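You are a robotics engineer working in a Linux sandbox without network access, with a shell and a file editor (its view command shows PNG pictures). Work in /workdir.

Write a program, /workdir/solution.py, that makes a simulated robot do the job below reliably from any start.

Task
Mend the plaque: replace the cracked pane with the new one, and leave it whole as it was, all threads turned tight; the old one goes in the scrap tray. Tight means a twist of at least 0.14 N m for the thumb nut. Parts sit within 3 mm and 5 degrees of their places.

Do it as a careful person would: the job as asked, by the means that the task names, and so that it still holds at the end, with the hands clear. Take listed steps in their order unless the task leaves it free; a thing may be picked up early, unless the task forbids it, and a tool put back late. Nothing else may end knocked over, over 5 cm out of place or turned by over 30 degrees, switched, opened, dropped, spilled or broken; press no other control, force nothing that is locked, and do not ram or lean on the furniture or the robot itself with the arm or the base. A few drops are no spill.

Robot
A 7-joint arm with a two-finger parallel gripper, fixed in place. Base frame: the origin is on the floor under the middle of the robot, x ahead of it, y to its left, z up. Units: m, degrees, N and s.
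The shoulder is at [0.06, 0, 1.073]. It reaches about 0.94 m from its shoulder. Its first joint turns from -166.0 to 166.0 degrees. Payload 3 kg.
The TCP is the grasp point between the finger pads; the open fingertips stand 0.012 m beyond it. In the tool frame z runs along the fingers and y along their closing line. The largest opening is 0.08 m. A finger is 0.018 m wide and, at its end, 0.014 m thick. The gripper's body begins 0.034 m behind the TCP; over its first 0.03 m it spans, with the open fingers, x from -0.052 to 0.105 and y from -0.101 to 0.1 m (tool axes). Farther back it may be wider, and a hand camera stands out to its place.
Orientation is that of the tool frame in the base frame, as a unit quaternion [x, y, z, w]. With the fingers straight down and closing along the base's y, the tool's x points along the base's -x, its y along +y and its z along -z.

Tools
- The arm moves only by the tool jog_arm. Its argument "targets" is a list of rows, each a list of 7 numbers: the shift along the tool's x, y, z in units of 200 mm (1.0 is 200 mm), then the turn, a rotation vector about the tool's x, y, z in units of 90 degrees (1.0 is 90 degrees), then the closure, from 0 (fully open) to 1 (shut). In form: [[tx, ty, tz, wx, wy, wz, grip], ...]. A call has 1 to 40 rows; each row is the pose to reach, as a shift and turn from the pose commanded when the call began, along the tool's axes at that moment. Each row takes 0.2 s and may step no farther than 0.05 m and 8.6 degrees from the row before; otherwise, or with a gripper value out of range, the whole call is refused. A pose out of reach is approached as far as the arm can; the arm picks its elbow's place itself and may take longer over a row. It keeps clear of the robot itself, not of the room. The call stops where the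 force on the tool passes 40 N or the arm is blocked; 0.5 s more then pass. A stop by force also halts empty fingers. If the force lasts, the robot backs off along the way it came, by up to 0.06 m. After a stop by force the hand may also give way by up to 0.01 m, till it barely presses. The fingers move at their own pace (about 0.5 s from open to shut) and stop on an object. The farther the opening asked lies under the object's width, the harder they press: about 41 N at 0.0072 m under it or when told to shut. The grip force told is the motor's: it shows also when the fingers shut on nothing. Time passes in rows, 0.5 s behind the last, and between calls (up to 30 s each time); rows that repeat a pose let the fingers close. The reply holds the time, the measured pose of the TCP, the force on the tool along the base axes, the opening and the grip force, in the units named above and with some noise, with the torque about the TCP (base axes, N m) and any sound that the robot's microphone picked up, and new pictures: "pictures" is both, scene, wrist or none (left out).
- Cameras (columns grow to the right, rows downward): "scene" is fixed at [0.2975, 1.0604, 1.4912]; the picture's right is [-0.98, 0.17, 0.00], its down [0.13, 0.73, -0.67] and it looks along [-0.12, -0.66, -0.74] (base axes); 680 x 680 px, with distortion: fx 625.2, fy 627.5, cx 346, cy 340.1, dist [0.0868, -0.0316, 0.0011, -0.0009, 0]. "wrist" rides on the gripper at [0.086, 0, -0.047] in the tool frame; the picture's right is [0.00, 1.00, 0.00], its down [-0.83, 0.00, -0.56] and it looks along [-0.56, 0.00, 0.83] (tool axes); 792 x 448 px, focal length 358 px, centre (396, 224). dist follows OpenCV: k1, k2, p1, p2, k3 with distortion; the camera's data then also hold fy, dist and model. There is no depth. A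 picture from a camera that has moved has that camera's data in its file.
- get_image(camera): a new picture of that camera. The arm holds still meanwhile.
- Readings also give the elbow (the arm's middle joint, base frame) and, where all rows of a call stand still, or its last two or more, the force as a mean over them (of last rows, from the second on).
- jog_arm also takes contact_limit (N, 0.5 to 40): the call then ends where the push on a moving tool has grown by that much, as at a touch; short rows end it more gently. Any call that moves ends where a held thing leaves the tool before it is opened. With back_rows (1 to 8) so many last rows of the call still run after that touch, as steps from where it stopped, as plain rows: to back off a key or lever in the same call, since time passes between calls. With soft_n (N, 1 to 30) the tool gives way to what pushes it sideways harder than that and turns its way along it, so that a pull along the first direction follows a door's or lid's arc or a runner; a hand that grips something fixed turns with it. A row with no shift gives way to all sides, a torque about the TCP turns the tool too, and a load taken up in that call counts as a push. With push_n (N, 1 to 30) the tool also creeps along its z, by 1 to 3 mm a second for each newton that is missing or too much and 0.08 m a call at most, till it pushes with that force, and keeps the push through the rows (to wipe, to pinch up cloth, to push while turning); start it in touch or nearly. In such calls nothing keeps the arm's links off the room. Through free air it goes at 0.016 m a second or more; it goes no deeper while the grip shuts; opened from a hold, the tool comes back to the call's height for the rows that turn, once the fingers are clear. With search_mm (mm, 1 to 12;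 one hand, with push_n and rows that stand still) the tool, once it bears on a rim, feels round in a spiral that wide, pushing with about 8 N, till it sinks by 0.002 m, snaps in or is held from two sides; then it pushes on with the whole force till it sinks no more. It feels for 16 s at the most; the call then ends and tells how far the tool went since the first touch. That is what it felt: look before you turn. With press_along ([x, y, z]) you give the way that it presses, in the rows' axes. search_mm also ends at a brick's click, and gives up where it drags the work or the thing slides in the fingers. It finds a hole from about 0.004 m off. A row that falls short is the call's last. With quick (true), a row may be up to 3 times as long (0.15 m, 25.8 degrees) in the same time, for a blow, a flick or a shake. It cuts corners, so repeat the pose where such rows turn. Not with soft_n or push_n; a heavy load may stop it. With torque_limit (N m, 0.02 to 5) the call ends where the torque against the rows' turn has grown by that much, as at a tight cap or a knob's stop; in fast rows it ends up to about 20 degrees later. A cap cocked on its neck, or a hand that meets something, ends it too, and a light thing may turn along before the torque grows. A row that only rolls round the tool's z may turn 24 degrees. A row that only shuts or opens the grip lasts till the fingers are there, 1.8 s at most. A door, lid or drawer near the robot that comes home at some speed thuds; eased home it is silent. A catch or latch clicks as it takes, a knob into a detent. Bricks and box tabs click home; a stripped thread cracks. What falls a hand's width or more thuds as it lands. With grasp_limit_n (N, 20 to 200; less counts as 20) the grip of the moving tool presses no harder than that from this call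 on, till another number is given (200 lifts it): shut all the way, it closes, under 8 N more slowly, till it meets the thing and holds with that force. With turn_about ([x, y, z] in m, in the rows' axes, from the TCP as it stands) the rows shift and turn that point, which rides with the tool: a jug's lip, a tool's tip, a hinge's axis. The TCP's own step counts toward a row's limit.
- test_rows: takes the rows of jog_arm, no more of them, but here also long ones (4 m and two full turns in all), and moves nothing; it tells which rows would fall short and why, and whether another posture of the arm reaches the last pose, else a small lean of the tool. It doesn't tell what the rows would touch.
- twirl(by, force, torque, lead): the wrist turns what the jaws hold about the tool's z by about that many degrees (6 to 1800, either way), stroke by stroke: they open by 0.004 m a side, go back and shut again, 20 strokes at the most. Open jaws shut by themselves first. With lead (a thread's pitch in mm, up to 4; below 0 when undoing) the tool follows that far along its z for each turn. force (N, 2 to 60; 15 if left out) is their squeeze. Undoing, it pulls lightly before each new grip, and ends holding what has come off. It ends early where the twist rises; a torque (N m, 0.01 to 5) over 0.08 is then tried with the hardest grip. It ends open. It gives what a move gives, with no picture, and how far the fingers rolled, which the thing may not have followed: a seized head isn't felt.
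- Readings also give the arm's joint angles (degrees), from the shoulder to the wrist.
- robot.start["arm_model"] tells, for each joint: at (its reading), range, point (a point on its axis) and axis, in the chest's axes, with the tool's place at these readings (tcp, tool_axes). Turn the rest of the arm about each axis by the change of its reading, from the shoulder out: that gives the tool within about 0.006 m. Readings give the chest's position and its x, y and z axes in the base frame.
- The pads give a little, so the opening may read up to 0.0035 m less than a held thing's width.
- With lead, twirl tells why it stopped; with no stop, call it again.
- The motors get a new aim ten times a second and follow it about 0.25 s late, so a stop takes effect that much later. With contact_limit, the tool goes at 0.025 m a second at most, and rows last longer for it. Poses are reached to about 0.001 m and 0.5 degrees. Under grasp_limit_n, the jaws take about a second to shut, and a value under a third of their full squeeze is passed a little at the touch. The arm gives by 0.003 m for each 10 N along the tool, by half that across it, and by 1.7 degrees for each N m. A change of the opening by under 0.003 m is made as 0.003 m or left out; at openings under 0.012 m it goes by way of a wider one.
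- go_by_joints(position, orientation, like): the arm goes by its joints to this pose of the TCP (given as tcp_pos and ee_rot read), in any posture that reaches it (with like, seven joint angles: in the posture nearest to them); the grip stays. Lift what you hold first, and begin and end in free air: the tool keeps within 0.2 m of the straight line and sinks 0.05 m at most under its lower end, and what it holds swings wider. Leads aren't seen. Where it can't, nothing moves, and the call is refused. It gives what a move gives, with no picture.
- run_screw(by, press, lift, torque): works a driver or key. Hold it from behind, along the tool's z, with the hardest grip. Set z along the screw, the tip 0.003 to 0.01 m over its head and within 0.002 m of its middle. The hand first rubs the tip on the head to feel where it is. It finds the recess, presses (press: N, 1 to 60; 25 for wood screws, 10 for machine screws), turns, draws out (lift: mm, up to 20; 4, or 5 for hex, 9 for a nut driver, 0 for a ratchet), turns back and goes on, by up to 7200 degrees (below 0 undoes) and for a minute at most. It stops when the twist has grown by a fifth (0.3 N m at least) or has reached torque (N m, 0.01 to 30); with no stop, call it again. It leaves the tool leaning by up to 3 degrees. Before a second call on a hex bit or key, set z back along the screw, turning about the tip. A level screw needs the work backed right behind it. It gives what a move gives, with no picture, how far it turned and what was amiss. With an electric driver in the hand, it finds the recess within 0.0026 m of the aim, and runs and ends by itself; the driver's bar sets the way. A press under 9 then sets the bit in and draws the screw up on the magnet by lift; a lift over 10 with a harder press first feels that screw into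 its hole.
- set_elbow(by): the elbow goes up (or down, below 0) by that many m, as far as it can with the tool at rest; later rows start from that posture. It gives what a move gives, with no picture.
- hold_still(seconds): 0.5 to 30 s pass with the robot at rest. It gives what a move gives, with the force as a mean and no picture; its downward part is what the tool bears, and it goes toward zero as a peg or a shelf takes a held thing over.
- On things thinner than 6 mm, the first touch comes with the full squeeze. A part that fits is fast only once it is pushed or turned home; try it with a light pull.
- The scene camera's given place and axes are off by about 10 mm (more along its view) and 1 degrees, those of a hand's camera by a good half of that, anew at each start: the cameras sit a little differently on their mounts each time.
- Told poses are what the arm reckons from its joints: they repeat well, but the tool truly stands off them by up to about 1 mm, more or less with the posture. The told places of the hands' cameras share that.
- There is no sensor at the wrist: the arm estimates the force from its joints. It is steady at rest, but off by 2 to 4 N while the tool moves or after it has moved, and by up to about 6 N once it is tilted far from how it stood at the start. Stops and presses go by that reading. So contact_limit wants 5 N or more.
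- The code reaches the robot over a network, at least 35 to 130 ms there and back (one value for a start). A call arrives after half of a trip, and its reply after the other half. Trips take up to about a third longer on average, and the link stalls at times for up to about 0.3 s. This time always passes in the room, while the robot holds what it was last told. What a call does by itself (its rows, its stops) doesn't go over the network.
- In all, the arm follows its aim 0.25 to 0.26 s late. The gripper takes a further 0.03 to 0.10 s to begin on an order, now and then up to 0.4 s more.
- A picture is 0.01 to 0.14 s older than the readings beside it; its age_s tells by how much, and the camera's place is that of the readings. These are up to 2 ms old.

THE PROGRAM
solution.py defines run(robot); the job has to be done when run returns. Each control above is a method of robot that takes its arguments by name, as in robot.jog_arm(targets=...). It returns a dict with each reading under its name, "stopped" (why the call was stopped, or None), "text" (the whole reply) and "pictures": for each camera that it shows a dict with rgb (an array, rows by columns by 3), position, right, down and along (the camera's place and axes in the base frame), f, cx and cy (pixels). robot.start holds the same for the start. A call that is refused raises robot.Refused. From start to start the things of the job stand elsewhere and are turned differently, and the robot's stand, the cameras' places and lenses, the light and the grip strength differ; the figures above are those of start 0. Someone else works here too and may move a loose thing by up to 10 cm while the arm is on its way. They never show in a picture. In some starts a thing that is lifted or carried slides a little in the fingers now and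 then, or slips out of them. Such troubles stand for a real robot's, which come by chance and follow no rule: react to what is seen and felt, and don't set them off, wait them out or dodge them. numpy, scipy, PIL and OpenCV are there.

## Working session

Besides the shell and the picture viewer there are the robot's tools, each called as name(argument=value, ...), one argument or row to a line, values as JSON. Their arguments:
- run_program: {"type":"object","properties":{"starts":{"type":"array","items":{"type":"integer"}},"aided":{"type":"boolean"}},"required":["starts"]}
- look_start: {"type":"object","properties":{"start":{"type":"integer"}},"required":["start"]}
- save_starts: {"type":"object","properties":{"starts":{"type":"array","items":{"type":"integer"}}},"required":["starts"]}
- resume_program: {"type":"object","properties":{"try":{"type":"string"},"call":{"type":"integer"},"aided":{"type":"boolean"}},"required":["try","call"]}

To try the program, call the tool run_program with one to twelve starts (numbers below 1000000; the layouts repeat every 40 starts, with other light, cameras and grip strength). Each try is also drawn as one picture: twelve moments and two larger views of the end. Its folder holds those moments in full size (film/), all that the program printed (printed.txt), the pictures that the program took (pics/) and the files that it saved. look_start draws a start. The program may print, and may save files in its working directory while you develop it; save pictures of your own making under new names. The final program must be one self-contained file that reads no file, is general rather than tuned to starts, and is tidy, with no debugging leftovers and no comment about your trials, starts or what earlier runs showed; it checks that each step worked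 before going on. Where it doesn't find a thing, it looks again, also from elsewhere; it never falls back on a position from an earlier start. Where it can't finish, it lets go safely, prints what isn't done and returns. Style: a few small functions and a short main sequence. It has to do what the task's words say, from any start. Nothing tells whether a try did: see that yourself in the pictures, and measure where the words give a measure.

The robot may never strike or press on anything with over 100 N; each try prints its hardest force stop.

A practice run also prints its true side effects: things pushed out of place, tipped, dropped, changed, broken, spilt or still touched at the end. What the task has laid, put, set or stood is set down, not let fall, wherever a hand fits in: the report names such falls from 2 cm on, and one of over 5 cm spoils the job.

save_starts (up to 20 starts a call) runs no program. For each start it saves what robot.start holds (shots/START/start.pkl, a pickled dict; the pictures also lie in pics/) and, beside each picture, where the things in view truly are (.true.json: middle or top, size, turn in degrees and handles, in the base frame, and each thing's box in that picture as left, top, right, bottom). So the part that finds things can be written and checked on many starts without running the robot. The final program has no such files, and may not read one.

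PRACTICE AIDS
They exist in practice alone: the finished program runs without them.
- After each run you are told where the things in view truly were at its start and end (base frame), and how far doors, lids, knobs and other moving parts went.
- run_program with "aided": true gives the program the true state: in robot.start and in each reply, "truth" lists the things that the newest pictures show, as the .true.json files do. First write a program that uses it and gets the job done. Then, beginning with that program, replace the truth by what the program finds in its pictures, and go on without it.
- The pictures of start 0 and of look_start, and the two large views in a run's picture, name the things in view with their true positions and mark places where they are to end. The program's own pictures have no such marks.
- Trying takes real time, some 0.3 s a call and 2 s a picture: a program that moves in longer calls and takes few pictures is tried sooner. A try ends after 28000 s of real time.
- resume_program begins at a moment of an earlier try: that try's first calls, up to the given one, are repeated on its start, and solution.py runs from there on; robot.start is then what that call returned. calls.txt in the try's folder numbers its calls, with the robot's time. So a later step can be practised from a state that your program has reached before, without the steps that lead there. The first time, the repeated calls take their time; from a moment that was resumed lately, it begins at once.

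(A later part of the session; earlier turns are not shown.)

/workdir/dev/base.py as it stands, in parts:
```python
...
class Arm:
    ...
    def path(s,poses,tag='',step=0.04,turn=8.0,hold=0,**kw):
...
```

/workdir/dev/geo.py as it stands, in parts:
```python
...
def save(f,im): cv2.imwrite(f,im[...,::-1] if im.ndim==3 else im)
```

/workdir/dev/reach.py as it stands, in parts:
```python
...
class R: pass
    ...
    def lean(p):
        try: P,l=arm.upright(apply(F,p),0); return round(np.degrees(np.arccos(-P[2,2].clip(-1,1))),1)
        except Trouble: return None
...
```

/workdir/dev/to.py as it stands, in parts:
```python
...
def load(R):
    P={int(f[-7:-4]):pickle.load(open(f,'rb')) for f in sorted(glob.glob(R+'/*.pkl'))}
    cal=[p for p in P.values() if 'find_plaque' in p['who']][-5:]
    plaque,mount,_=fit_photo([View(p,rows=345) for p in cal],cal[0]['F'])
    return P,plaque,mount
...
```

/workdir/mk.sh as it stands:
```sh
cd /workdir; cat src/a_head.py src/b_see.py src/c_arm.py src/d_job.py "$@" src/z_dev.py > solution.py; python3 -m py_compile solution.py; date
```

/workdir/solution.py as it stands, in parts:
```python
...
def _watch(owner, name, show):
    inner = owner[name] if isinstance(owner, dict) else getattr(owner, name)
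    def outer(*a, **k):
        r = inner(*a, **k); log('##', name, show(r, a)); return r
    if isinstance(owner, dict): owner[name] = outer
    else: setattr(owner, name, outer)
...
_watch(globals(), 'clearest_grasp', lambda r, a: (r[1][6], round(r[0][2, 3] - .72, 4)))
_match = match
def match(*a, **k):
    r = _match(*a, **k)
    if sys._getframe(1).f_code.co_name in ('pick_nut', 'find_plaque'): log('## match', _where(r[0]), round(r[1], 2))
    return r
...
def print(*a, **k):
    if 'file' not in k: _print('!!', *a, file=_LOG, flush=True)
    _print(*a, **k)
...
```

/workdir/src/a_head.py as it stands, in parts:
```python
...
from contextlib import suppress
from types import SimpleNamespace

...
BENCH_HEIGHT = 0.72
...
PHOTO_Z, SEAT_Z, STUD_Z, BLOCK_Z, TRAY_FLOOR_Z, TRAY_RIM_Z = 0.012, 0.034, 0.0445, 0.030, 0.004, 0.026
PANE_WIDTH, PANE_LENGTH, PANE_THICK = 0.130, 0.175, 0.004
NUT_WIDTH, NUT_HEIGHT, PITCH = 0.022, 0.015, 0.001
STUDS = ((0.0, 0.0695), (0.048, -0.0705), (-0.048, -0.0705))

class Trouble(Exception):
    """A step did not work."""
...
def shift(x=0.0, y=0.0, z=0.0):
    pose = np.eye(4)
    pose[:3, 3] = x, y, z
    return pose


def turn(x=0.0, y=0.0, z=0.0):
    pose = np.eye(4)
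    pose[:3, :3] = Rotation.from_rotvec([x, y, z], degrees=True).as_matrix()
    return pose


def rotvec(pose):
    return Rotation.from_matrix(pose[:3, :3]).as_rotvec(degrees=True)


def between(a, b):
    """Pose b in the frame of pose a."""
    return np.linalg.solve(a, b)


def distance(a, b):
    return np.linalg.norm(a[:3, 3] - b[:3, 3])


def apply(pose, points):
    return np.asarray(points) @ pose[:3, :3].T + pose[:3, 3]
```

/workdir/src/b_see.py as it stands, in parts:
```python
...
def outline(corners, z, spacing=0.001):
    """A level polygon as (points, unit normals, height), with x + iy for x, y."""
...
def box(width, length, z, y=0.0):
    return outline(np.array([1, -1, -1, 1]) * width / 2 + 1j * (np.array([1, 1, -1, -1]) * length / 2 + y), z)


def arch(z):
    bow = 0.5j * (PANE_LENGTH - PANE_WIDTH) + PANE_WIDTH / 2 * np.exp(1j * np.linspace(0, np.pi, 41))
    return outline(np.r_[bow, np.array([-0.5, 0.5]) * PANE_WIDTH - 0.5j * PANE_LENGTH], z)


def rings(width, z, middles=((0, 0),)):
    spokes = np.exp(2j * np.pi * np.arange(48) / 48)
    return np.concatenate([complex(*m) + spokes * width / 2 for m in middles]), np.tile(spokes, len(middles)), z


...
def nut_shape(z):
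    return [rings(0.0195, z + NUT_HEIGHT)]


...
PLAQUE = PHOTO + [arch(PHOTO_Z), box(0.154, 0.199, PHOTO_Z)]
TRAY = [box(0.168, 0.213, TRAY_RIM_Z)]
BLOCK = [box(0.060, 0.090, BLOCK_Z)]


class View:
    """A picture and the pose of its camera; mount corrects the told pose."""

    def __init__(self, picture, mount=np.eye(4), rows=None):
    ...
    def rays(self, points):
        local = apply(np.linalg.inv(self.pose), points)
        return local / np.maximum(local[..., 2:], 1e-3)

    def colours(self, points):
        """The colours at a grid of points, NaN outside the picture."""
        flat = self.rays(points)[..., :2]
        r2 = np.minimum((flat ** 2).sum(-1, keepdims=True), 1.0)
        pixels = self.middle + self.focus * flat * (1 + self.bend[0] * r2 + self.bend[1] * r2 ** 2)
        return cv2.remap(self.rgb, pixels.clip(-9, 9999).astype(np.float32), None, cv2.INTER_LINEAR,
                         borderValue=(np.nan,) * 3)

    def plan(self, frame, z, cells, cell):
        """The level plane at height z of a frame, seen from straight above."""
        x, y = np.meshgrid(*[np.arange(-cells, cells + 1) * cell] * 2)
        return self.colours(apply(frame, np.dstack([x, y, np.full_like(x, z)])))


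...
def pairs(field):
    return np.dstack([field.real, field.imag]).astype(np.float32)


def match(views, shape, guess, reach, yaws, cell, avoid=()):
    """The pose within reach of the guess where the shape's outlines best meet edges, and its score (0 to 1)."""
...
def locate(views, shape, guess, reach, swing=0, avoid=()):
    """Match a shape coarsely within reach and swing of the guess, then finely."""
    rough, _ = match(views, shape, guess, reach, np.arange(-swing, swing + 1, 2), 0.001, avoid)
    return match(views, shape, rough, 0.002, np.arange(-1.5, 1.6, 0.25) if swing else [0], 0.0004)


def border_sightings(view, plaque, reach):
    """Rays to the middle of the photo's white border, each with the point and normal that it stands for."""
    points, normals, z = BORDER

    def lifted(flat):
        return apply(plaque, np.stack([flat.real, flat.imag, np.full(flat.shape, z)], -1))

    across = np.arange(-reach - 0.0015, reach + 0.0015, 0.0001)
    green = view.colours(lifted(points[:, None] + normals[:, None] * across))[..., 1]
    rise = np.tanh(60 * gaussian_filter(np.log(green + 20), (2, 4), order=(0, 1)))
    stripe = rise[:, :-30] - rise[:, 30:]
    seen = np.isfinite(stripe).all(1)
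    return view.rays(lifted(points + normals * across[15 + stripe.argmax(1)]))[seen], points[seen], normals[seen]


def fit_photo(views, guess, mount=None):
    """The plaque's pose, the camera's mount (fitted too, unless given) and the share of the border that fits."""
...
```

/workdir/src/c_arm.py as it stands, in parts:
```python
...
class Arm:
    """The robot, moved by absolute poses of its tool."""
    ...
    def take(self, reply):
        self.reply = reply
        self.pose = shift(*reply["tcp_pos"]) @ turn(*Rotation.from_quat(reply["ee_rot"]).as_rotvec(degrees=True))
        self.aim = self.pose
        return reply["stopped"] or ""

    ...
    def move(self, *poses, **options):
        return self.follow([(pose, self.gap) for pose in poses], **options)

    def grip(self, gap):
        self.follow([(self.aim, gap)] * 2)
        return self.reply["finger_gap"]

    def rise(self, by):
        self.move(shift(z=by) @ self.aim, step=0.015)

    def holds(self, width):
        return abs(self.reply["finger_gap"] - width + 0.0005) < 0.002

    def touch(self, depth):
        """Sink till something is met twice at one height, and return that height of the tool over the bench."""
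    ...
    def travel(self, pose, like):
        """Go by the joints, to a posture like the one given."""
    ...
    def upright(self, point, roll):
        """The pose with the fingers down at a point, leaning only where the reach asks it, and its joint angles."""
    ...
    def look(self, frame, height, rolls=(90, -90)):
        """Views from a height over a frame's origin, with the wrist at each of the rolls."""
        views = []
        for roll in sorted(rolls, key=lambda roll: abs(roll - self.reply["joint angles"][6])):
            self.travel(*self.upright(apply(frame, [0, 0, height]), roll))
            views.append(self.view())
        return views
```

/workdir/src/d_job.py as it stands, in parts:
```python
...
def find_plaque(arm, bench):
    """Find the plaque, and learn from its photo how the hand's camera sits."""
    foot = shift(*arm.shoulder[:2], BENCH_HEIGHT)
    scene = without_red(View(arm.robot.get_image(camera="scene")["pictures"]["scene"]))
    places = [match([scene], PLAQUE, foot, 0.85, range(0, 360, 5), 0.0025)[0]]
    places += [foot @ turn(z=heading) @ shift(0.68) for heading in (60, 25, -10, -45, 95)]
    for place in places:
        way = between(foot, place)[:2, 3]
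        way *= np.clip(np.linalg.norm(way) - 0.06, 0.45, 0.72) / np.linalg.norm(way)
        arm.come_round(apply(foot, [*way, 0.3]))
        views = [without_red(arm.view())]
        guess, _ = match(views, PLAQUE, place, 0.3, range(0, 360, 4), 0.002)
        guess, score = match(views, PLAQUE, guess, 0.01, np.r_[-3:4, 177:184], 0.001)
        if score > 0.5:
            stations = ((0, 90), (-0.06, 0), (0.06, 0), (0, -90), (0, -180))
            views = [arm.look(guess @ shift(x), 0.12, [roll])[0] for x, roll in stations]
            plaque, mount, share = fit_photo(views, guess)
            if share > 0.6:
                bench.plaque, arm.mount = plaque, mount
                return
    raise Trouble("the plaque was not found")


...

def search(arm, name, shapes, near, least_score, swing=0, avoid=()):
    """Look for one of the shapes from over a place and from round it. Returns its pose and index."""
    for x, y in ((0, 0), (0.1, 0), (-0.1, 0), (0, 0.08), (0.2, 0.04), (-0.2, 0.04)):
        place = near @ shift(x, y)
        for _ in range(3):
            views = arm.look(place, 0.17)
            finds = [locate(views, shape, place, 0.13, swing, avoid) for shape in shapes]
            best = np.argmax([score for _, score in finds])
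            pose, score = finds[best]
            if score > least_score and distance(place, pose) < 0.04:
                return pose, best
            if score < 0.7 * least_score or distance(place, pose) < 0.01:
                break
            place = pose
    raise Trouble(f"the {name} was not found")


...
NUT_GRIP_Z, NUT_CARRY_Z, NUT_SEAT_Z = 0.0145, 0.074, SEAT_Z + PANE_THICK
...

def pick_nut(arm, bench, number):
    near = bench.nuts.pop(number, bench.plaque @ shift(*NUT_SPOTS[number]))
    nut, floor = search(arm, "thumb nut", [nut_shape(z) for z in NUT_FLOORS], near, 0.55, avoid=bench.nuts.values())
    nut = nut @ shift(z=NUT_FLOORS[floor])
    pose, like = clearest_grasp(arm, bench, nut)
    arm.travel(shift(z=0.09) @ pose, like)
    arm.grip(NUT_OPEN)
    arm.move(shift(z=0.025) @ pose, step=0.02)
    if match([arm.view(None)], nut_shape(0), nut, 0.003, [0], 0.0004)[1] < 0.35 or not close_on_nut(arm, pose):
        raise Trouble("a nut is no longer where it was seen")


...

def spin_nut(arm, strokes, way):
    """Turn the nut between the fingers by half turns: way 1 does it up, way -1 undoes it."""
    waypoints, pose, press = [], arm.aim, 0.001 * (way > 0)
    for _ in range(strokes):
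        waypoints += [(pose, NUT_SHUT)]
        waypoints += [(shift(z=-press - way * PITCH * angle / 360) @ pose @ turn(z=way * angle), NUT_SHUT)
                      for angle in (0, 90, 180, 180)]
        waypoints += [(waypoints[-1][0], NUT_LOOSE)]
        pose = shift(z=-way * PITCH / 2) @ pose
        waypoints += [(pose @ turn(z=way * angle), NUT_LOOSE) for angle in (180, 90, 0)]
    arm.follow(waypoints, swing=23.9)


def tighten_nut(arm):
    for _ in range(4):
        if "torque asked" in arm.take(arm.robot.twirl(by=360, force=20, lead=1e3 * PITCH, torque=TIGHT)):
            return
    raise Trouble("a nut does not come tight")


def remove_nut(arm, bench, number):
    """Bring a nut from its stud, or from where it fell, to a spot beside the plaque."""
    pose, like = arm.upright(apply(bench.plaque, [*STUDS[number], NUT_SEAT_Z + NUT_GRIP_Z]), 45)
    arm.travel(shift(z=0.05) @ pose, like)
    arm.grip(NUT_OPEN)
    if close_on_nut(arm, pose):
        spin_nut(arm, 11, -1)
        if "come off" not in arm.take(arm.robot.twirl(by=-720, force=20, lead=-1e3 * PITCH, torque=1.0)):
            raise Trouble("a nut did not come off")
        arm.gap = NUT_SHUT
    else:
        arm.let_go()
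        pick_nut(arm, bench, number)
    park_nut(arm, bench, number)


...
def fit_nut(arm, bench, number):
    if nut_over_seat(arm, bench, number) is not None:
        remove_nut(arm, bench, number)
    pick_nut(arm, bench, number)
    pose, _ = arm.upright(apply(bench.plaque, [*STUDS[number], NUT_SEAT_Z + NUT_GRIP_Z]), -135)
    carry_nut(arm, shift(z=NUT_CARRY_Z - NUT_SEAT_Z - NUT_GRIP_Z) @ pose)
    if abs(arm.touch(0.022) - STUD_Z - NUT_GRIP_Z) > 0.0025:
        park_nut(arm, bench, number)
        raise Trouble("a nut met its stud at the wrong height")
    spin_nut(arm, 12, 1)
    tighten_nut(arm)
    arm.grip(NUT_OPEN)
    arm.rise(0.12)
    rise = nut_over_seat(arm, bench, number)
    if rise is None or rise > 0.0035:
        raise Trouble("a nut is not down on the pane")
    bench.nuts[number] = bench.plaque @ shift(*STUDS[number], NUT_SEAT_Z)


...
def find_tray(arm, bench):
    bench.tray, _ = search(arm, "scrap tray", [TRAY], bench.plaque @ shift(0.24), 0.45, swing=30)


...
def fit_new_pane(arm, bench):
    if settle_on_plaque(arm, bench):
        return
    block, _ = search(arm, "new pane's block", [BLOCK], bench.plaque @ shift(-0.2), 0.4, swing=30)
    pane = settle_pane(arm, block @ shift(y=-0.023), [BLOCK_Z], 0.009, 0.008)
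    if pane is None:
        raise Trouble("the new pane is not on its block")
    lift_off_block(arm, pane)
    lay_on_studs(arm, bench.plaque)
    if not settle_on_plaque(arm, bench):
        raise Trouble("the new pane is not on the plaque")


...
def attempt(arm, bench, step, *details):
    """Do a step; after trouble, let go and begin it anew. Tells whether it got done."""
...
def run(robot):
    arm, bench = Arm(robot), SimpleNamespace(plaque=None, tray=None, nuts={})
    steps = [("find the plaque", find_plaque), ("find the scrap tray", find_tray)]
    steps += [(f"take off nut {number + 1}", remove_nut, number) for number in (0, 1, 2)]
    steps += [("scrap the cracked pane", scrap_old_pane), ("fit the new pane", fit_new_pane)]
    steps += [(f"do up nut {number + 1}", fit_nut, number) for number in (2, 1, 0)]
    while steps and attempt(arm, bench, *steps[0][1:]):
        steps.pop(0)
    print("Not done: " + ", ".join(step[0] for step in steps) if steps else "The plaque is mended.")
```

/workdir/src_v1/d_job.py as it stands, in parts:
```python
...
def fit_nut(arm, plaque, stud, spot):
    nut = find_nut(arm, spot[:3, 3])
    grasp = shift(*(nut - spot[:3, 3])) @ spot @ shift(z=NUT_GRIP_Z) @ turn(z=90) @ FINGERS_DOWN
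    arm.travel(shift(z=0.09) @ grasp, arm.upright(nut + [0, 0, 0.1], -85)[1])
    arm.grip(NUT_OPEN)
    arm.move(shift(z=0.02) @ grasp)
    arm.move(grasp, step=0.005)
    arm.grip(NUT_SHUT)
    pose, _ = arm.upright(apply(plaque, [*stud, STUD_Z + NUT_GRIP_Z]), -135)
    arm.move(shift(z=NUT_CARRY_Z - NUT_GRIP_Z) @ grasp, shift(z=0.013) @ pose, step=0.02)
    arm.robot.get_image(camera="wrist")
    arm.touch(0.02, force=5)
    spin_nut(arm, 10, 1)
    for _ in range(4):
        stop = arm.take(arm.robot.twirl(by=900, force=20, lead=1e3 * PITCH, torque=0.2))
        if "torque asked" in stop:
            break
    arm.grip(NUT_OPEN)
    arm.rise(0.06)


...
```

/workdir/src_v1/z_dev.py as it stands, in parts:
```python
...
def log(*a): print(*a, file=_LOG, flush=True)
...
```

View /workdir/pics/m.jpg

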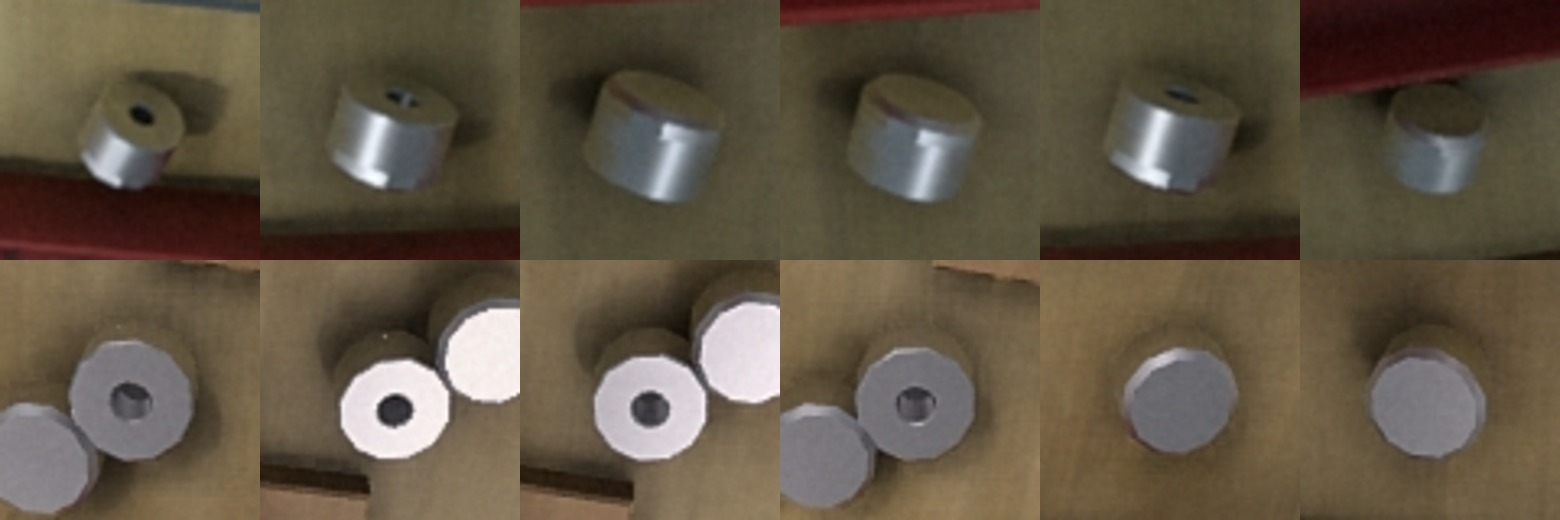

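```bash
cd /workdir && head -22 runs/028_start27/log.txt | cut -c1-150; ls runs/028_start29/film | head -20; python3 - <<'E'
from PIL import Image
import glob,pickle
a=Image.open(sorted(glob.glob('/workdir/runs/028_start29/film/*'))[-1]).convert('RGB'); b=Image.open(sorted(glob.glob('/workdir/runs/028_start29/film/*'))[3]).convert('RGB')
c=Image.fromarray(pickle.load(open('/workdir/runs/028_start27/003.pkl','rb'))['rgb'])
ims=[i.resize((i.width*448//i.height,448)) for i in (a,b,c)]
M=Image.new('RGB',(sum(i.width for i in ims),448)); x=0
for i in ims: M.paste(i,(x,0)); x+=i.width
M.save('/workdir/pics/m.jpg',quality=90)
E
```

```text
1 find_plaque PIC
      >> NEW(-199.6,-0.3,32 y0 t0 h4) N(-48.3,-69.6,45 y0 t0 h15) N(47.9,-69.6,45 y0 t0 h15) N(-0.2,69.0,45 y0 t0 h15) OLD(-0.2,-0.3,36 y0 t0 h4) TR(2
## match (9.8,1.1 y-0.0) 0.54
2 travel<come_round<find_plaque go_b t5 [ 29.6 -55.3 299.8] F [ 3. -1.  0.] Tz -0.02 g 80.0 0 q 63 11 2 112 0 57 0 
3 view<find_plaque PIC
## match (1.8,7.1 y-0.0) 0.65
## match (1.8,2.1 y-179.0) 0.6
4 travel<look<find_plaque go_b t9 [  2.1   2.8 120.4] F [ 1. -1.  0.] Tz 0.04 g 80.0 0 q 65 37 0 101 0 42 90 
5 view<look<find_plaque PIC
6 travel<look<find_plaque go_b t12 [ 61.9   3.3 119.7] F [ 0. -0.  0.] Tz 0.01 g 80.0 0 q 61 34 0 106 0 40 0 
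7 view<look<find_plaque PIC
8 travel<look<find_plaque go_b t14 [-56.8   1.4 119.9] F [ 2. -1. -1.] Tz 0.05 g 80.0 0 q 70 40 0 95 0 45 0 
9 view<look<find_plaque PIC
10 travel<look<find_plaque go_b t18 [  1.6   2.1 120.4] F [2. 1. 0.] Tz 0.01 g 80.0 0 q 66 37 -1 101 1 42 -91 
11 view<look<find_plaque PIC
12 travel<look<find_plaque go_b t21 [  1.9   1.7 119.5] F [3. 2. 0.] Tz 0.0 g 80.0 0 q 62 37 3 102 -3 42 -178 
13 view<look<find_plaque PIC
## fit_photo (-0.2,-5.7 y180.0) 0.97
14 travel<look<search<find_tray go_b t24 [-240.8   -5.3  169.6] F [ 2. -0. -1.] Tz 0.12 g 80.0 0 q 82 54 2 61 -2 64 -89 
15 view<look<search<find_tray PIC
16 travel<look<search<find_tray go_b t29 [-240.4   -5.7  169.8] F [1. 0. 0.] Tz 0.12 g 80.0 0 q 83 54 0 62 0 64 90 
17 view<look<search<find_tray PIC
00_0s.png
01_30s.png
02_90s.png
03_124s.png
04_181s.png
05_293s.png
06_412s.png
07_575s.png
08_837s.png
09_993s.png
10_1162s.png
11_1366s.png
```

View /workdir/pics/m.jpg

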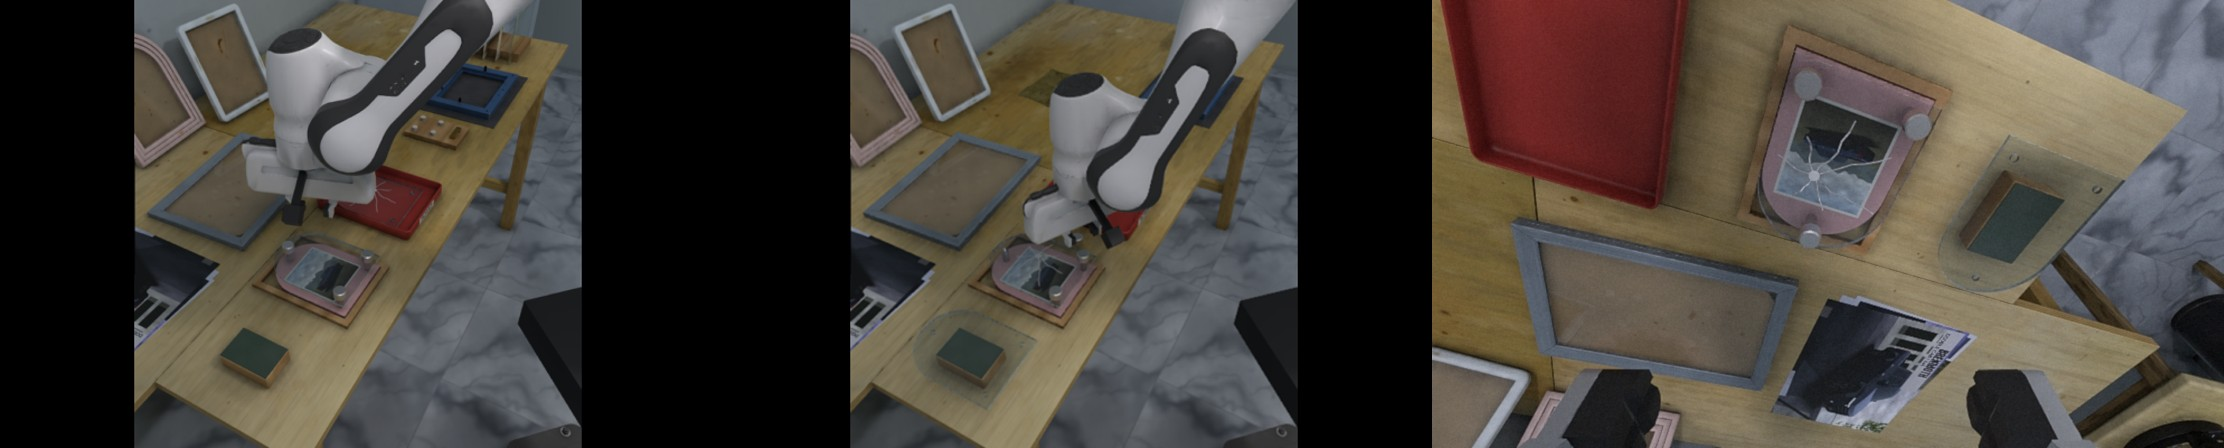

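```bash
cd /workdir && cp -r src src_v2 && python3 - <<'E'
p='src/b_see.py'; s=open(p).read()
s=s.replace('''    def colours(self, points):
        """The colours at a grid of points, NaN outside the picture."""
        flat = self.rays(points)[..., :2]
        r2 = np.minimum((flat ** 2).sum(-1, keepdims=True), 1.0)
        pixels = self.middle + self.focus * flat * (1 + self.bend[0] * r2 + self.bend[1] * r2 ** 2)
        return cv2.remap(self.rgb, pixels.clip(-9, 9999).astype(np.float32), None, cv2.INTER_LINEAR,
                         borderValue=(np.nan,) * 3)
''','''    def pixels(self, points):
        flat = self.rays(points)[..., :2]
        r2 = np.minimum((flat ** 2).sum(-1, keepdims=True), 1.0)
        pixels = self.middle + self.focus * flat * (1 + self.bend[0] * r2 + self.bend[1] * r2 ** 2)
        return pixels.clip(-9, 9999).astype(np.float32)

    def colours(self, points):
        """The colours at a grid of points, NaN outside the picture."""
        return cv2.remap(self.rgb, self.pixels(points), None, cv2.INTER_LINEAR, borderValue=(np.nan,) * 3)
''')
s=s.replace('''def border_sightings''','''def nut_scores(views, rest, middles):
    """How well the rims of a nut, turned like the pose rest, meet edges at each of the middles."""
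    spokes = np.array([(rest @ turn(z=angle))[:3, 0] for angle in range(0, 360, 12)])
    axis, meets = rest[:3, 2], []
    for view in views:
        eye = view.pose[:3, 3] - middles.mean(0)
        for width, end, outer in ((NUT_TOP_WIDTH, 1, True), (NUT_WIDTH - 0.0005, -1, True), (0.0065, -1, False)):
            rim = end * axis * NUT_HEIGHT / 2 + spokes * width / 2
            shown = ((end * axis @ eye > 0.03) | outer & (spokes @ eye > 0.03)) & (rim[:, 2] > -0.006)
            if shown.any():
                pixels = view.pixels(middles[:, None] + rim[shown])
                along = view.pixels(middles[:, None] + (rim + 0.001 * np.cross(axis, spokes))[shown]) - pixels
                found = cv2.remap(view.edges, pixels, None, cv2.INTER_LINEAR) @ [1, 1j]
                meets.append(-(found * np.exp(-2j * np.angle(along @ [1, 1j]))).real)
    return np.hstack(meets).mean(1)


def border_sightings''')
s=s.replace('''    def plan(self, frame''','''    @cached_property
    def edges(self):
        return pairs(edges(self.rgb))

    def plan(self, frame''')
s=s.replace('rings(0.0195,','rings(NUT_TOP_WIDTH,')
open(p,'w').write(s)
p='src/a_head.py'; s=open(p).read()
s=s.replace('NUT_WIDTH, NUT_HEIGHT, PITCH = 0.022, 0.015','NUT_WIDTH, NUT_TOP_WIDTH, NUT_HEIGHT, PITCH = 0.022, 0.0195, 0.015').replace('from types','from functools import cached_property\nfrom types')
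open(p,'w').write(s)
E
cat > dev/tn.py <<'E'
import sys,time; sys.path.insert(0,'dev')
from to import *
RESTS=[shift(z=.0075)@turn(x=t) for t in (0,180)]+[shift(z=.0107)@turn(z=y)@turn(y=90) for y in range(0,360,10)]
grid=np.mgrid[-5:6,-5:6,0:1].reshape(3,-1).T*.0008
def test(P,m,ns,xy):
    vs=[View(P[n],m,345) for n in ns]; F=P[ns[0]]['F']; t=time.time()
    for fl in (0,.004):
        r=[]
        for rest in RESTS:
            pose=F@shift(*xy,fl)@rest; sc=nut_scores(vs,pose,pose[:3,3]+grid); r.append(sc.max())
        r=np.array(r); k=r[2:].argmax(); print(ns,fl,r[:2],'side',k*10,r[2+k].round(2),'opp',r[2+(k+18)%36].round(2),'perp',r[2+(k+9)%36].round(2),round(time.time()-t,2))
P,pl,m=load('runs/028_start31')
test(P,m,(237,239),(.129,-.031)); test(P,m,(241,243),(.129,-.031)); test(P,m,(241,243),(.048,-.07)); test(P,m,(241,243),(.077,-.0995))
P,pl,m=load('runs/026_start20')
test(P,m,(289,291),(.1018,-.0995));test(P,m,(293,295),(.1018,-.0995));test(P,m,(289,291),(.115,-.0196))
E
python3 dev/tn.py
```

```text
(237, 239) 0 [0.44 0.4 ] side 160 0.53 opp 0.52 perp 0.34 0.22
(237, 239) 0.004 [0.54 0.35] side 160 0.52 opp 0.48 perp 0.33 0.34
(241, 243) 0 [0.47 0.37] side 340 0.66 opp 0.5 perp 0.27 0.28
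(241, 243) 0.004 [0.59 0.34] side 340 0.55 opp 0.47 perp 0.27 0.47
(241, 243) 0 [0.2  0.22] side 180 0.29 opp 0.19 perp 0.07 0.22
(241, 243) 0.004 [0.19 0.12] side 180 0.28 opp 0.18 perp 0.07 0.31
(241, 243) 0 [0.02 0.07] side 130 0.19 opp 0.08 perp 0.04 0.24
(241, 243) 0.004 [0.01 0.04] side 90 0.21 opp 0.18 perp -0.01 0.44
(289, 291) 0 [0.81 0.91] side 280 0.37 opp 0.25 perp 0.25 0.13
(289, 291) 0.004 [0.56 0.55] side 210 0.33 opp 0.27 perp 0.26 0.22
(293, 295) 0 [0.8  0.87] side 210 0.35 opp 0.29 perp 0.34 0.13
(293, 295) 0.004 [0.56 0.51] side 100 0.33 opp 0.31 perp 0.28 0.22
(289, 291) 0 [0.82 0.43] side 210 0.41 opp 0.37 perp 0.22 0.17
(289, 291) 0.004 [0.6  0.34] side 210 0.39 opp 0.33 perp 0.24 0.37
```

```bash
cd /workdir && python3 - <<'E'
p='src/b_see.py'; s=open(p).read()
a=s.index('def nut_scores'); b=s.index('def border_sightings')
s=s[:a]+'''def nut_scores(views, rest, middles):
    """How well a nut, turned like the pose rest, fits the views at each of the middles (up to 1).

    Its rims, its hole and the gleams along its side should meet edges, and its blank face none.
    """
    spokes, axis = np.array([(rest @ turn(z=angle))[:3, 0] for angle in range(0, 360, 12)]), rest[:3, 2]
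    around, top = np.cross(axis, spokes), axis * NUT_HEIGHT / 2
    meets, marks = [], 0
    for view in views:
        eye = view.pose[:3, 3] - middles.mean(0)
        near, face = spokes @ eye > 0.03, axis @ eye
        lines = [(spokes * NUT_TOP_WIDTH / 2 + top, around, near | (face > 0.03)),
                 (spokes * NUT_WIDTH / 2 - top, around, near | (face < -0.03)),
                 (spokes * NUT_HOLE / 2 - top, around, face < -0.03),
                 *[(spokes * NUT_WIDTH / 2 + top * part, axis, spokes[:, 2] > 0.5) for part in (-0.5, 0.2)]]
        for points, tangents, shown in lines:
            shown = shown & (points[:, 2] > -0.006)
            if shown.any():
                meets.append(view.edge_along(middles[:, None] + points, tangents)[:, shown].real)
        if face > 0.03:
            marks += abs(view.edge_along(middles[:, None] + spokes * NUT_HOLE / 2 + top, around)).sum(1)
    meets = np.hstack(meets)
    return (meets.sum(1) - 0.3 * marks) / meets.shape[1]


'''+s[b:]
s=s.replace('''    def plan(self, frame''','''    def edge_along(self, points, tangents):
        """The edges at a grid of points: 1 for a clear edge along the tangent, -1 for one across it."""
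        pixels = self.pixels(points)
        slant = np.angle((self.pixels(points + 0.001 * tangents) - pixels) @ [1, 1j])
        return -(cv2.remap(self.edges, pixels, None, cv2.INTER_LINEAR) @ [1, 1j]) * np.exp(-2j * slant)

    def plan(self, frame''')
open(p,'w').write(s)
p='src/a_head.py'; s=open(p).read()
s=s.replace('NUT_TOP_WIDTH, NUT_HEIGHT, PITCH = 0.022, 0.0195,','NUT_TOP_WIDTH, NUT_HOLE, NUT_HEIGHT, PITCH = 0.022, 0.0195, 0.0065,')
open(p,'w').write(s)
E
python3 dev/tn.py; python3 -c "
import pickle
print([t for t in pickle.load(open('/workdir/runs/028_start31/241.pkl','rb'))['truth'] if t['name']=='thumb nut'][-1])"
```

```text
(237, 239) 0 [0.22 0.39] side 340 0.55 opp 0.49 perp 0.26 0.35
(237, 239) 0.004 [0.32 0.35] side 160 0.5 opp 0.48 perp 0.18 0.62
(241, 243) 0 [0.22 0.37] side 340 0.66 opp 0.51 perp 0.23 0.43
(241, 243) 0.004 [0.35 0.36] side 340 0.51 opp 0.47 perp 0.23 0.71
(241, 243) 0 [0.05 0.22] side 180 0.21 opp 0.1 perp 0.05 0.27
(241, 243) 0.004 [0.05 0.12] side 190 0.23 opp 0.06 perp 0.12 0.5
(241, 243) 0 [-0.16  0.07] side 190 0.11 opp 0.04 perp 0.02 0.27
(241, 243) 0.004 [-0.08  0.04] side 200 0.15 opp -0.01 perp 0.06 0.52
(289, 291) 0 [0.52 0.91] side 280 0.33 opp 0.22 perp 0.17 0.52
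(289, 291) 0.004 [0.34 0.56] side 280 0.31 opp 0.18 perp 0.15 0.94
(293, 295) 0 [0.52 0.87] side 260 0.29 opp 0.18 perp 0.22 0.52
(293, 295) 0.004 [0.34 0.51] side 100 0.28 opp 0.24 perp 0.22 0.93
(289, 291) 0 [0.79 0.43] side 60 0.33 opp 0.16 perp 0.21 0.46
(289, 291) 0.004 [0.57 0.33] side 200 0.3 opp 0.25 perp 0.19 0.81
{'name': 'thumb nut', 'centre': [0.543, 0.417, 0.731], 'size': [0.022, 0.022, 0.015], 'yaw': -149.0, 'tilt': 88, 'foot_top_z': [0.717, 0.745]}
```

```bash
cd /workdir && cat > dev/te.py <<'E'
import sys; sys.path.insert(0,'dev')
from to import *
EDGE=[box(.1,1e-6,0)]
NUTS=[rings(NUT_TOP_WIDTH,.053,STUDS)]
def one(R):
    P,plaque,mount=load(R); out=[R[-8:]]
    ps=[p for p in P.values() if 'search<fit_new' in p['who']][:2]
    if ps:
        e,s=locate([View(p,mount,345) for p in ps],EDGE,plaque@shift(-.2,-.15),.03,4); w=between(ps[0]['F'],e); out.append(f'{w[:2,3]*1e3} {rotvec(w)[2]:.1f} {s:.2f}')
    vs=[View(p,mount,345) for p in P.values() if 'find_plaque' in p['who']][-5:]
    for sh in (PLAQUE,PLAQUE+NUTS,NUTS+[arch(.038)]):
        out.append(np.array([match(vs,sh,plaque,.008,[y],.001)[1] for y in (0,180)]))
    return ' '.join(map(str,out))
from multiprocessing import Pool
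for l in Pool(2).map(one,sorted(glob.glob('/workdir/runs/028_*'))): print(l)
E
python3 dev/te.py
```

```text
_start21 [-168.23 -158.97] -0.0 0.65 [0.61 0.54] [0.61 0.51] [0.64 0.29]
_start22 [-168.65 -159.08] -0.0 0.84 [0.6  0.54] [0.59 0.51] [0.54 0.3 ]
_start23 [-168.29 -158.81] 0.3 0.80 [0.6  0.53] [0.6  0.49] [0.58 0.28]
_start24 [-168.77 -158.73] 0.4 0.68 [0.61 0.56] [0.6  0.52] [0.61 0.29]
_start25 [-169.5 -158.9] -0.7 0.52 [0.59 0.52] [0.58 0.48] [0.57 0.27]
_start26 [-167.8  -159.12] -0.1 0.84 [0.62 0.56] [0.62 0.52] [0.64 0.31]
_start27 [0.6  0.53] [0.59 0.49] [0.54 0.25]
_start28 [-167.62 -159.8 ] 0.0 0.79 [0.6  0.53] [0.6 0.5] [0.6  0.29]
_start29 [-168.67 -159.57] -0.2 0.78 [0.64 0.56] [0.64 0.53] [0.63 0.29]
_start30 [-168.39 -159.49] 0.2 0.64 [0.65 0.55] [0.65 0.51] [0.64 0.29]
_start31 [-168.62 -159.15] -0.1 0.85 [0.61 0.55] [0.6  0.52] [0.61 0.29]
_start32 [-169.18 -158.6 ] -0.0 0.76 [0.59 0.53] [0.59 0.49] [0.57 0.28]
```

```bash
cd /workdir && python3 - <<'E'
p='src/b_see.py'; s=open(p).read()
s=s.replace('''                meets.append(view.edge_along(middles[:, None] + points, tangents)[:, shown].real)''','''                meets.append(view.edge_along(middles[:, None] + points[shown], tangents[shown]).real)''')
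s=s.replace('''*[(spokes * NUT_WIDTH / 2 + top * part, axis, spokes[:, 2] > 0.5) for part in (-0.5, 0.2)]]''','''*[(spokes * NUT_WIDTH / 2 + top * part, along, spokes[:, 2] > 0.5) for part in (-0.5, 0.2)]]''')
s=s.replace('''    around, top = np.cross(axis, spokes), axis * NUT_HEIGHT / 2''','''    around, along, top = np.cross(axis, spokes), np.tile(axis, (len(spokes), 1)), axis * NUT_HEIGHT / 2''')
s=s.replace('''def border_sightings''','''def locate_nut(views, guess, avoid):
    """The pose of a loose nut's middle, its z pointing away from the hole, and its score."""
    standing = [shift(z=NUT_HEIGHT / 2) @ turn(x=tilt) for tilt in (0, 180)]
    lying = [shift(z=NUT_WIDTH / 2) @ turn(z=yaw) @ turn(y=90) for yaw in range(0, 360, 10)]
    best = (guess, 0.0)
    for (rests, bulge), floor in product(((standing, 0), (lying, 0.004)), NUT_FLOORS):
        spots = list(avoid)
        while len(spots) < len(avoid) + 2 and (rests is standing or best[1] < 0.72):
            spots.append(match(views, nut_shape(floor + bulge), guess, 0.13, [0], 0.001, spots)[0])
            for rest in rests:
                pose = spots[-1] @ shift(z=floor) @ rest
                scores = nut_scores(views, pose, pose[:3, 3] + NUDGES)
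                if scores.max() > best[1]:
                    best = (shift(*NUDGES[scores.argmax()]) @ pose, scores.max())
    return best


def border_sightings''')
s=s.replace('''BLOCK = [box(0.060, 0.090, BLOCK_Z)]
''','''BLOCK = [box(0.060, 0.090, BLOCK_Z)]
FITTED_PANE = [arch(NUT_SEAT_Z), rings(NUT_TOP_WIDTH, NUT_SEAT_Z + NUT_HEIGHT, STUDS)]
BENCH_EDGE = [outline(np.array([-0.05, 0.05], complex), 0)]
NUT_FLOORS = (0, TRAY_FLOOR_Z, TRAY_FLOOR_Z + PANE_THICK, PHOTO_Z, BLOCK_Z, NUT_SEAT_Z)
NUDGES = np.mgrid[-4:5, -4:5, 0:1].reshape(3, -1).T * 0.0009
''')
open(p,'w').write(s)
p='src/a_head.py'; s=open(p).read()
s=s.replace('from types','from itertools import product\nfrom types').replace('STUDS = (','NUT_SEAT_Z = SEAT_Z + PANE_THICK\nSTUDS = (')
open(p,'w').write(s)

p='src/c_arm.py'; s=open(p).read()
s=s.replace('''    def holds(self, width):
        return abs(self.reply["finger_gap"] - width + 0.0005) < 0.002
''','''    def holds(self, *widths):
        return self.reply["grasp_force"] > 5 and any(abs(self.reply["finger_gap"] - width + 0.0005) < 0.002
                                                     for width in widths)
''')
s=s.replace('''sorted(rolls, key=lambda roll: abs(roll - self.reply["joint angles"][6]))''','''sorted(rolls, reverse=bool(self.reply["joint angles"][6] > np.mean(rolls)))''')
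open(p,'w').write(s)

p='src/d_job.py'; s=open(p).read()
s=s.replace('''            plaque, mount, share = fit_photo(views, guess)
            if share > 0.6:
                bench.plaque, arm.mount = plaque, mount
                return
''','''            plaque, mount, share = fit_photo(views, guess)
            plaque, score = match(views, FITTED_PANE, plaque, 0.008, (0, 180), 0.001)
            if share > 0.6 and score > 0.35:
                bench.plaque, arm.mount, _ = fit_photo(views, plaque, mount)
                return
''')
s=s.replace('np.r_[-3:4, 177:184]','range(-3, 4)')
s=s.replace('        if score > 0.5:\n            stations','        if score > 0.45:\n            stations')
a=s.index('def search('); b=s.index('def spin_nut')
s=s[:a]+'''def search(arm, name, near, find, rolls=(90, -90)):
    """Look for a thing from over a place and from round it; find(views, place) gives a pose and a score."""
    for x, y in ((0, 0), (0.1, 0), (-0.1, 0), (0, 0.08), (0.2, 0.04), (-0.2, 0.04)):
        place = near @ shift(x, y)
        with suppress(Trouble, arm.robot.Refused):
            for _ in range(3):
                pose, score = find(arm.look(place, 0.15, rolls), place)
                way = between(place, pose)[:2, 3]
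                if score > 0.42 and np.linalg.norm(way) < 0.025:
                    return pose
                if score < 0.3 or np.linalg.norm(way) < 0.01:
                    break
                place = place @ shift(*way)
    raise Trouble(f"the {name} was not found")


# ---------------------------------------------------------------- the nuts

NUT_OPEN, NUT_LOOSE, NUT_SHUT = 0.036, 0.028, 0.016
NUT_GRIP_Z, NUT_CARRY_Z = 0.0145, 0.074
NUT_SPOTS = ((0.115, -0.02), (0.115, -0.116), (0.115, -0.068))
TIGHT = 0.18
# The open fingers and the gripper's body, as boxes in the tool's frame: middle and half size.
HAND = (((0, 0, -0.011), (0.009, 0.034, 0.023)), ((0.0265, 0, -0.064), (0.0785, 0.101, 0.03)))


def other_nuts(bench, number):
    return [place for other, place in bench.nuts.items() if other != number]


def note_nut(bench, number, pose, floor=0.0):
    bench.nuts[number] = bench.plaque @ shift(*between(bench.plaque, pose)[:2, 3], floor)


def find_nut(arm, bench, number):
    nut = search(arm, "thumb nut", bench.nuts[number],
                 lambda views, place: locate_nut(views, place, other_nuts(bench, number)), (90, 0, -90, -180))
    note_nut(bench, number, nut)
    return nut


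def clearest_grasp(arm, bench, number, nut):
    """The grasp of a loose nut, and its joint angles, that keeps the hand clear of the things around."""
    outlines = [(bench.plaque, line) for line in PLAQUE + [arch(NUT_SEAT_Z), rings(NUT_HOLE, STUD_Z, STUDS)]]
    outlines += [(bench.tray, *TRAY)] + [(other, rings(NUT_WIDTH, NUT_HEIGHT)) for other in other_nuts(bench, number)]
    points = np.vstack([apply(frame, np.c_[flat.real, flat.imag, np.full(len(flat), z)])
                        for frame, (flat, _, z) in outlines])
    lying = abs(nut[2, 2]) < 0.5
    lowest = nut[:3, 3] + [0, 0, NUT_GRIP_Z - (NUT_WIDTH if lying else NUT_HEIGHT) / 2]
    choices = []
    for lift, roll in product((0, 0.0055), range(-200, 101, 5)):
        pose, like = arm.upright(lowest + [0, 0, lift], roll)
        local, axis = apply(np.linalg.inv(pose), points), between(pose, nut)[:3, 2]
        room = min((abs(local - middle) - half).max(1).min() for middle, half in HAND)
        if lying and abs(axis).max() > 0.97:
            choices.append(((min(room, 0.001), -lift, axis[0] > 0.5, abs(axis).max()), pose, like))
        elif not lying:
            choices.append(((min(room, 0.001), -lift, min(room, 0.008), -abs(roll + 90)), pose, like))
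    return max(choices, key=lambda choice: choice[0])[1:]


def close_on_nut(arm, pose, gap):
    """Lower the open fingers to a pose and shut them. Tells whether they hold a nut."""
    if arm.move(pose, step=0.003, contact_limit=8):
        raise Trouble("the fingers met something on the way to a nut")
    arm.grip(gap)
    return arm.holds(NUT_WIDTH, NUT_HEIGHT)


def pick_nut(arm, bench, number, nut):
    """Grip a loose nut. Returns where its hole points, in the tool's axes."""
    pose, like = clearest_grasp(arm, bench, number, nut)
    arm.travel(shift(z=0.09) @ pose, like)
    arm.grip(NUT_OPEN)
    arm.move(shift(z=0.025) @ pose, step=0.02)
    if nut_scores([arm.view(None)], nut, nut[:3, 3] + NUDGES).max() < 0.25 or not close_on_nut(arm, pose, 0):
        raise Trouble("a nut is no longer where it was seen")
    return -between(pose, nut)[:3, 2]


def carry_nut(arm, bench, number, *poses):
    lifted = shift(z=max(0.0, BENCH_HEIGHT + NUT_CARRY_Z - arm.aim[2, 3])) @ arm.aim
    try:
        arm.move(lifted, arm.upright(lifted[:3, 3], -70)[0], *poses, step=0.02, grasp_limit_n=200)
    finally:
        note_nut(bench, number, arm.pose)
    if not arm.holds(NUT_WIDTH, NUT_HEIGHT):
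        raise Trouble("a nut has left the fingers")


def set_nut_down(arm, bench, number, spot, roll=-90, lean=0):
    """Set the held nut down on the bench, with the fingers leaning away from the robot by lean."""
    down = turn(z=90) @ turn(y=180) @ turn(z=roll)
    over, leaning = spot @ shift(z=NUT_CARRY_Z), turn(x=lean) @ down
    carry_nut(arm, bench, number, over @ down, over @ leaning, spot @ shift(z=0.029) @ leaning)
    arm.touch(0.024)
    arm.grip(NUT_OPEN)
    arm.move(over @ leaning, shift(z=0.05) @ over @ down, step=0.015)


def park_nut(arm, bench, number):
    set_nut_down(arm, bench, number, bench.plaque @ shift(*NUT_SPOTS[number]))


def spot_at_bench_edge(arm, bench):
    """A spot so near the bench's front edge that the hand can lie level there."""
    guess = bench.plaque @ shift(-0.2, -0.16)
    edge, score = match(arm.look(guess, 0.15), BENCH_EDGE, guess, 0.04, np.arange(-2, 2.1, 0.5), 0.001)
    if score < 0.35:
        raise Trouble("the bench's edge was not found")
    return guess @ shift(y=between(guess, edge)[1, 3] + 0.022)


def stand_nut_up(arm, bench, number):
    """Find a loose nut and, a quarter turn at a time, bring it to stand on its hole. Returns its pose."""
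    for _ in range(5):
        nut = find_nut(arm, bench, number)
        if nut[2, 2] > 0.5:
            return nut
        spot = spot_at_bench_edge(arm, bench)
        hole = pick_nut(arm, bench, number, nut)
        if min(hole[0], hole[2]) < -0.5:
            set_nut_down(arm, bench, number, spot, roll=-180, lean=85)
        else:
            set_nut_down(arm, bench, number, spot, roll=-120)  # in the open, where any grasp will fit
    raise Trouble("a nut does not stand upright")


'''+s[b:]
s=s.replace('''    for _ in range(4):
        if "torque asked" in arm.take(arm.robot.twirl(by=360, force=20, lead=1e3 * PITCH, torque=TIGHT)):
            return
    raise Trouble("a nut does not come tight")
''','''    spin_nut(arm, 10, 1)
    if "torque asked" not in arm.take(arm.robot.twirl(by=900, force=60, lead=1e3 * PITCH, torque=TIGHT)):
        raise Trouble("a nut does not come tight")
    arm.grip(NUT_OPEN)
    arm.rise(0.12)
''')
s=s.replace('''    spin_nut(arm, 12, 1)
    tighten_nut(arm)
    arm.grip(NUT_OPEN)
    arm.rise(0.12)
''','''    tighten_nut(arm)
''')
s=s.replace('    if close_on_nut(arm, pose):','    if close_on_nut(arm, pose, NUT_SHUT):')
s=s.replace('''        pick_nut(arm, bench, number)
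    park_nut''','''        pick_nut(arm, bench, number, find_nut(arm, bench, number))
    park_nut''')
s=s.replace('''    pick_nut(arm, bench, number)
    pose, _ =''','''    pick_nut(arm, bench, number, stand_nut_up(arm, bench, number))
    pose, _ =''')
s=s.replace('carry_nut(arm, shift(z=NUT_CARRY_Z - NUT','carry_nut(arm, bench, number, shift(z=NUT_CARRY_Z - NUT')
s=s.replace('    bench.nuts[number] = bench.plaque @ shift(*STUDS[number], NUT_SEAT_Z)\n','    note_nut(bench, number, pose, NUT_SEAT_Z)\n')
s=s.replace('''                bench.plaque, arm.mount, _ = fit_photo(views, plaque, mount)
''','''                bench.plaque, arm.mount, _ = fit_photo(views, plaque, mount)
                bench.nuts = [bench.plaque @ shift(*stud, NUT_SEAT_Z) for stud in STUDS]
''')
s=s.replace('''    return [place for other, place in bench.nuts.items() if other != number]''','''    return bench.nuts[:number] + bench.nuts[number + 1:]''').replace('nuts={})','nuts=None)')
s=s.replace('''    bench.tray, _ = search(arm, "scrap tray", [TRAY], bench.plaque @ shift(0.24), 0.45, swing=30)''','''    bench.tray = search(arm, "scrap tray", bench.plaque @ shift(0.24),
                        lambda views, place: locate(views, TRAY, place, 0.13, 30))''')
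s=s.replace('''    block, _ = search(arm, "new pane's block", [BLOCK], bench.plaque @ shift(-0.2), 0.4, swing=30)''','''    block = search(arm, "new pane's block", bench.plaque @ shift(-0.2),
                   lambda views, place: locate(views, BLOCK, place, 0.13, 30))''')
s=s.replace('def search(arm, name, near, find, rolls=(90, -90)):','def search(arm, name, near, find, height=0.17, rolls=(90, -90)):').replace('arm.look(place, 0.15, rolls)','arm.look(place, height, rolls)').replace('other_nuts(bench, number)), (90, 0','other_nuts(bench, number)), 0.13, (90, 0')
open(p,'w').write(s)

p='src/z_dev.py'; s=open(p).read()
s=s.replace("_match = match\n","""_watch(globals(), 'locate_nut', lambda r, a: f"{(between(SPY.F, r[0])[:3, 3] * 1e3).round(1)} axis {between(SPY.F, r[0])[:3, 2].round(2)} {r[1]:.2f}")
_ns = nut_scores
def nut_scores(*a):
    r = _ns(*a)
    if sys._getframe(1).f_code.co_name == 'pick_nut': log('## hover', r.max().round(2))
    return r
_match = match
""").replace("('pick_nut', 'find_plaque')","('spot_at_bench_edge', 'find_plaque')")
open(p,'w').write(s)
E
cat > dev/tn.py <<'E'
import sys,time; sys.path.insert(0,'dev')
from to import *
def one(R):
    P,pl,m=load(R); out=[R[-8:]]; ks=list(P); F=P[ks[0]]['F']
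    for i,k in enumerate(ks):
        if P[k]['who'].startswith('view<pick_nut'):
            vs=[View(P[n],m,345) for n in ks[i-2:i]]; t=time.time()
            g=shift(*P[ks[i-1]]['tcp'][:2],.72); 
            av=[a for a in [F@shift(.115,y) for y in (-.02,-.068,-.116)]+[F@shift(*s) for s in STUDS] if distance(a,g)>.02]
            nut,sc=locate_nut(vs,g,av); w=between(F,nut)
            hv=View(P[k],m)
            out.append(f"{(w[:3,3]*1e3).round()} {w[2,2]:.0f} {sc:.2f} h{nut_scores([hv],nut,nut[:3,3]+NUDGES).max():.2f} {time.time()-t:.0f}s|")
    return ' '.join(out)
from multiprocessing import Pool
for l in Pool(2).map(one,sorted(glob.glob('/workdir/runs/028_*'))): print(l)
E
python3 dev/tn.py
```

```text
_start21 [116. -66.   7.] 1 0.85 h0.79 1s| [ 115. -118.    7.] 1 0.84 h0.16 2s| [ 181. -126.    7.] 1 0.87 h0.88 2s| [115. -19.   7.] 1 0.85 h0.92 2s|
_start22 [116. -69.   7.] 1 0.82 h0.76 1s| [ 116. -116.    7.] 1 0.84 h0.69 1s| [115. -20.   7.] 1 0.86 h0.75 1s|
_start23 [114. -67.   7.] 1 0.83 h0.85 1s| [ 116. -115.    7.] 1 0.86 h0.67 2s| [114. -17.   7.] 1 0.79 h0.71 1s|
_start24 [115. -66.   7.] 1 0.80 h0.88 1s| [ 116. -116.    7.] 1 0.81 h0.80 1s| [116. -18.   7.] 1 0.82 h0.65 1s|
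_start25 [112. -66.   7.] 1 0.84 h0.88 1s| [115. -68.   7.] 1 0.83 h0.89 1s| [ 114. -115.    7.] 1 0.83 h0.84 1s| [116. -18.   7.] 1 0.84 h0.82 1s|
_start26 [114. -67.   7.] 1 0.84 h0.88 1s| [ 114. -115.    7.] 1 0.82 h0.78 1s| [115. -18.   7.] 1 0.82 h0.80 1s|
_start27
_start28 [117. -66.   7.] 1 0.80 h0.69 1s| [ 114. -116.    7.] 1 0.83 h0.83 1s| [114. -19.   7.] 1 0.80 h0.68 0s|
_start29 [116. -67.   7.] 1 0.83 h0.88 1s| [ 115. -115.    7.] 1 0.83 h0.00 0s| [ 212. -134.    7.] 1 0.85 h0.78 1s| [ 115. -117.    7.] 1 0.82 h0.92 1s| [115. -19.   7.] 1 0.82 h0.86 1s|
_start30 [115. -67.   7.] 1 0.82 h0.73 1s| [ 115. -116.    7.] 1 0.84 h0.76 1s| [114. -19.   7.] 1 0.84 h0.89 0s|
_start31 [115. -67.   7.] 1 0.85 h0.67 1s| [ 114. -116.    7.] 1 0.84 h0.63 1s| [113. -21.   7.] 1 0.81 h0.73 1s|
_start32 [115. -67.   7.] 1 0.81 h0.86 1s| [ 116. -115.    7.] 1 0.85 h0.85 0s| [116. -20.   7.] 1 0.81 h0.77 1s|
```

```bash
cd /workdir && cat > dev/e7.py <<'E'
def drop(arm,bench,number,rng):
    pick_nut(arm,bench,number,stand_nut_up(arm,bench,number))
    pose,_=arm.upright(apply(bench.plaque,[rng.uniform(.06,.125),rng.uniform(-.06,.03),.095]),-90)
    carry_nut(arm,bench,number,pose,pose@turn(y=-22))
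    arm.grip(.04); arm.rise(.06)
def run(robot):
    arm, bench = Arm(robot), SimpleNamespace(plaque=None, tray=None, nuts=None)
    rng=np.random.default_rng(int(abs(robot.start['tcp_pos'][0])*1e4))
    find_plaque(arm,bench); find_tray(arm,bench); attempt(arm,bench,remove_nut,0)
    for k in range(4):
        if not attempt(arm,bench,drop,0,rng): break
    else: attempt(arm,bench,stand_nut_up,0)
E
./mk.sh dev/e7.py
```

```text
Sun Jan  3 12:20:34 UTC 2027
```

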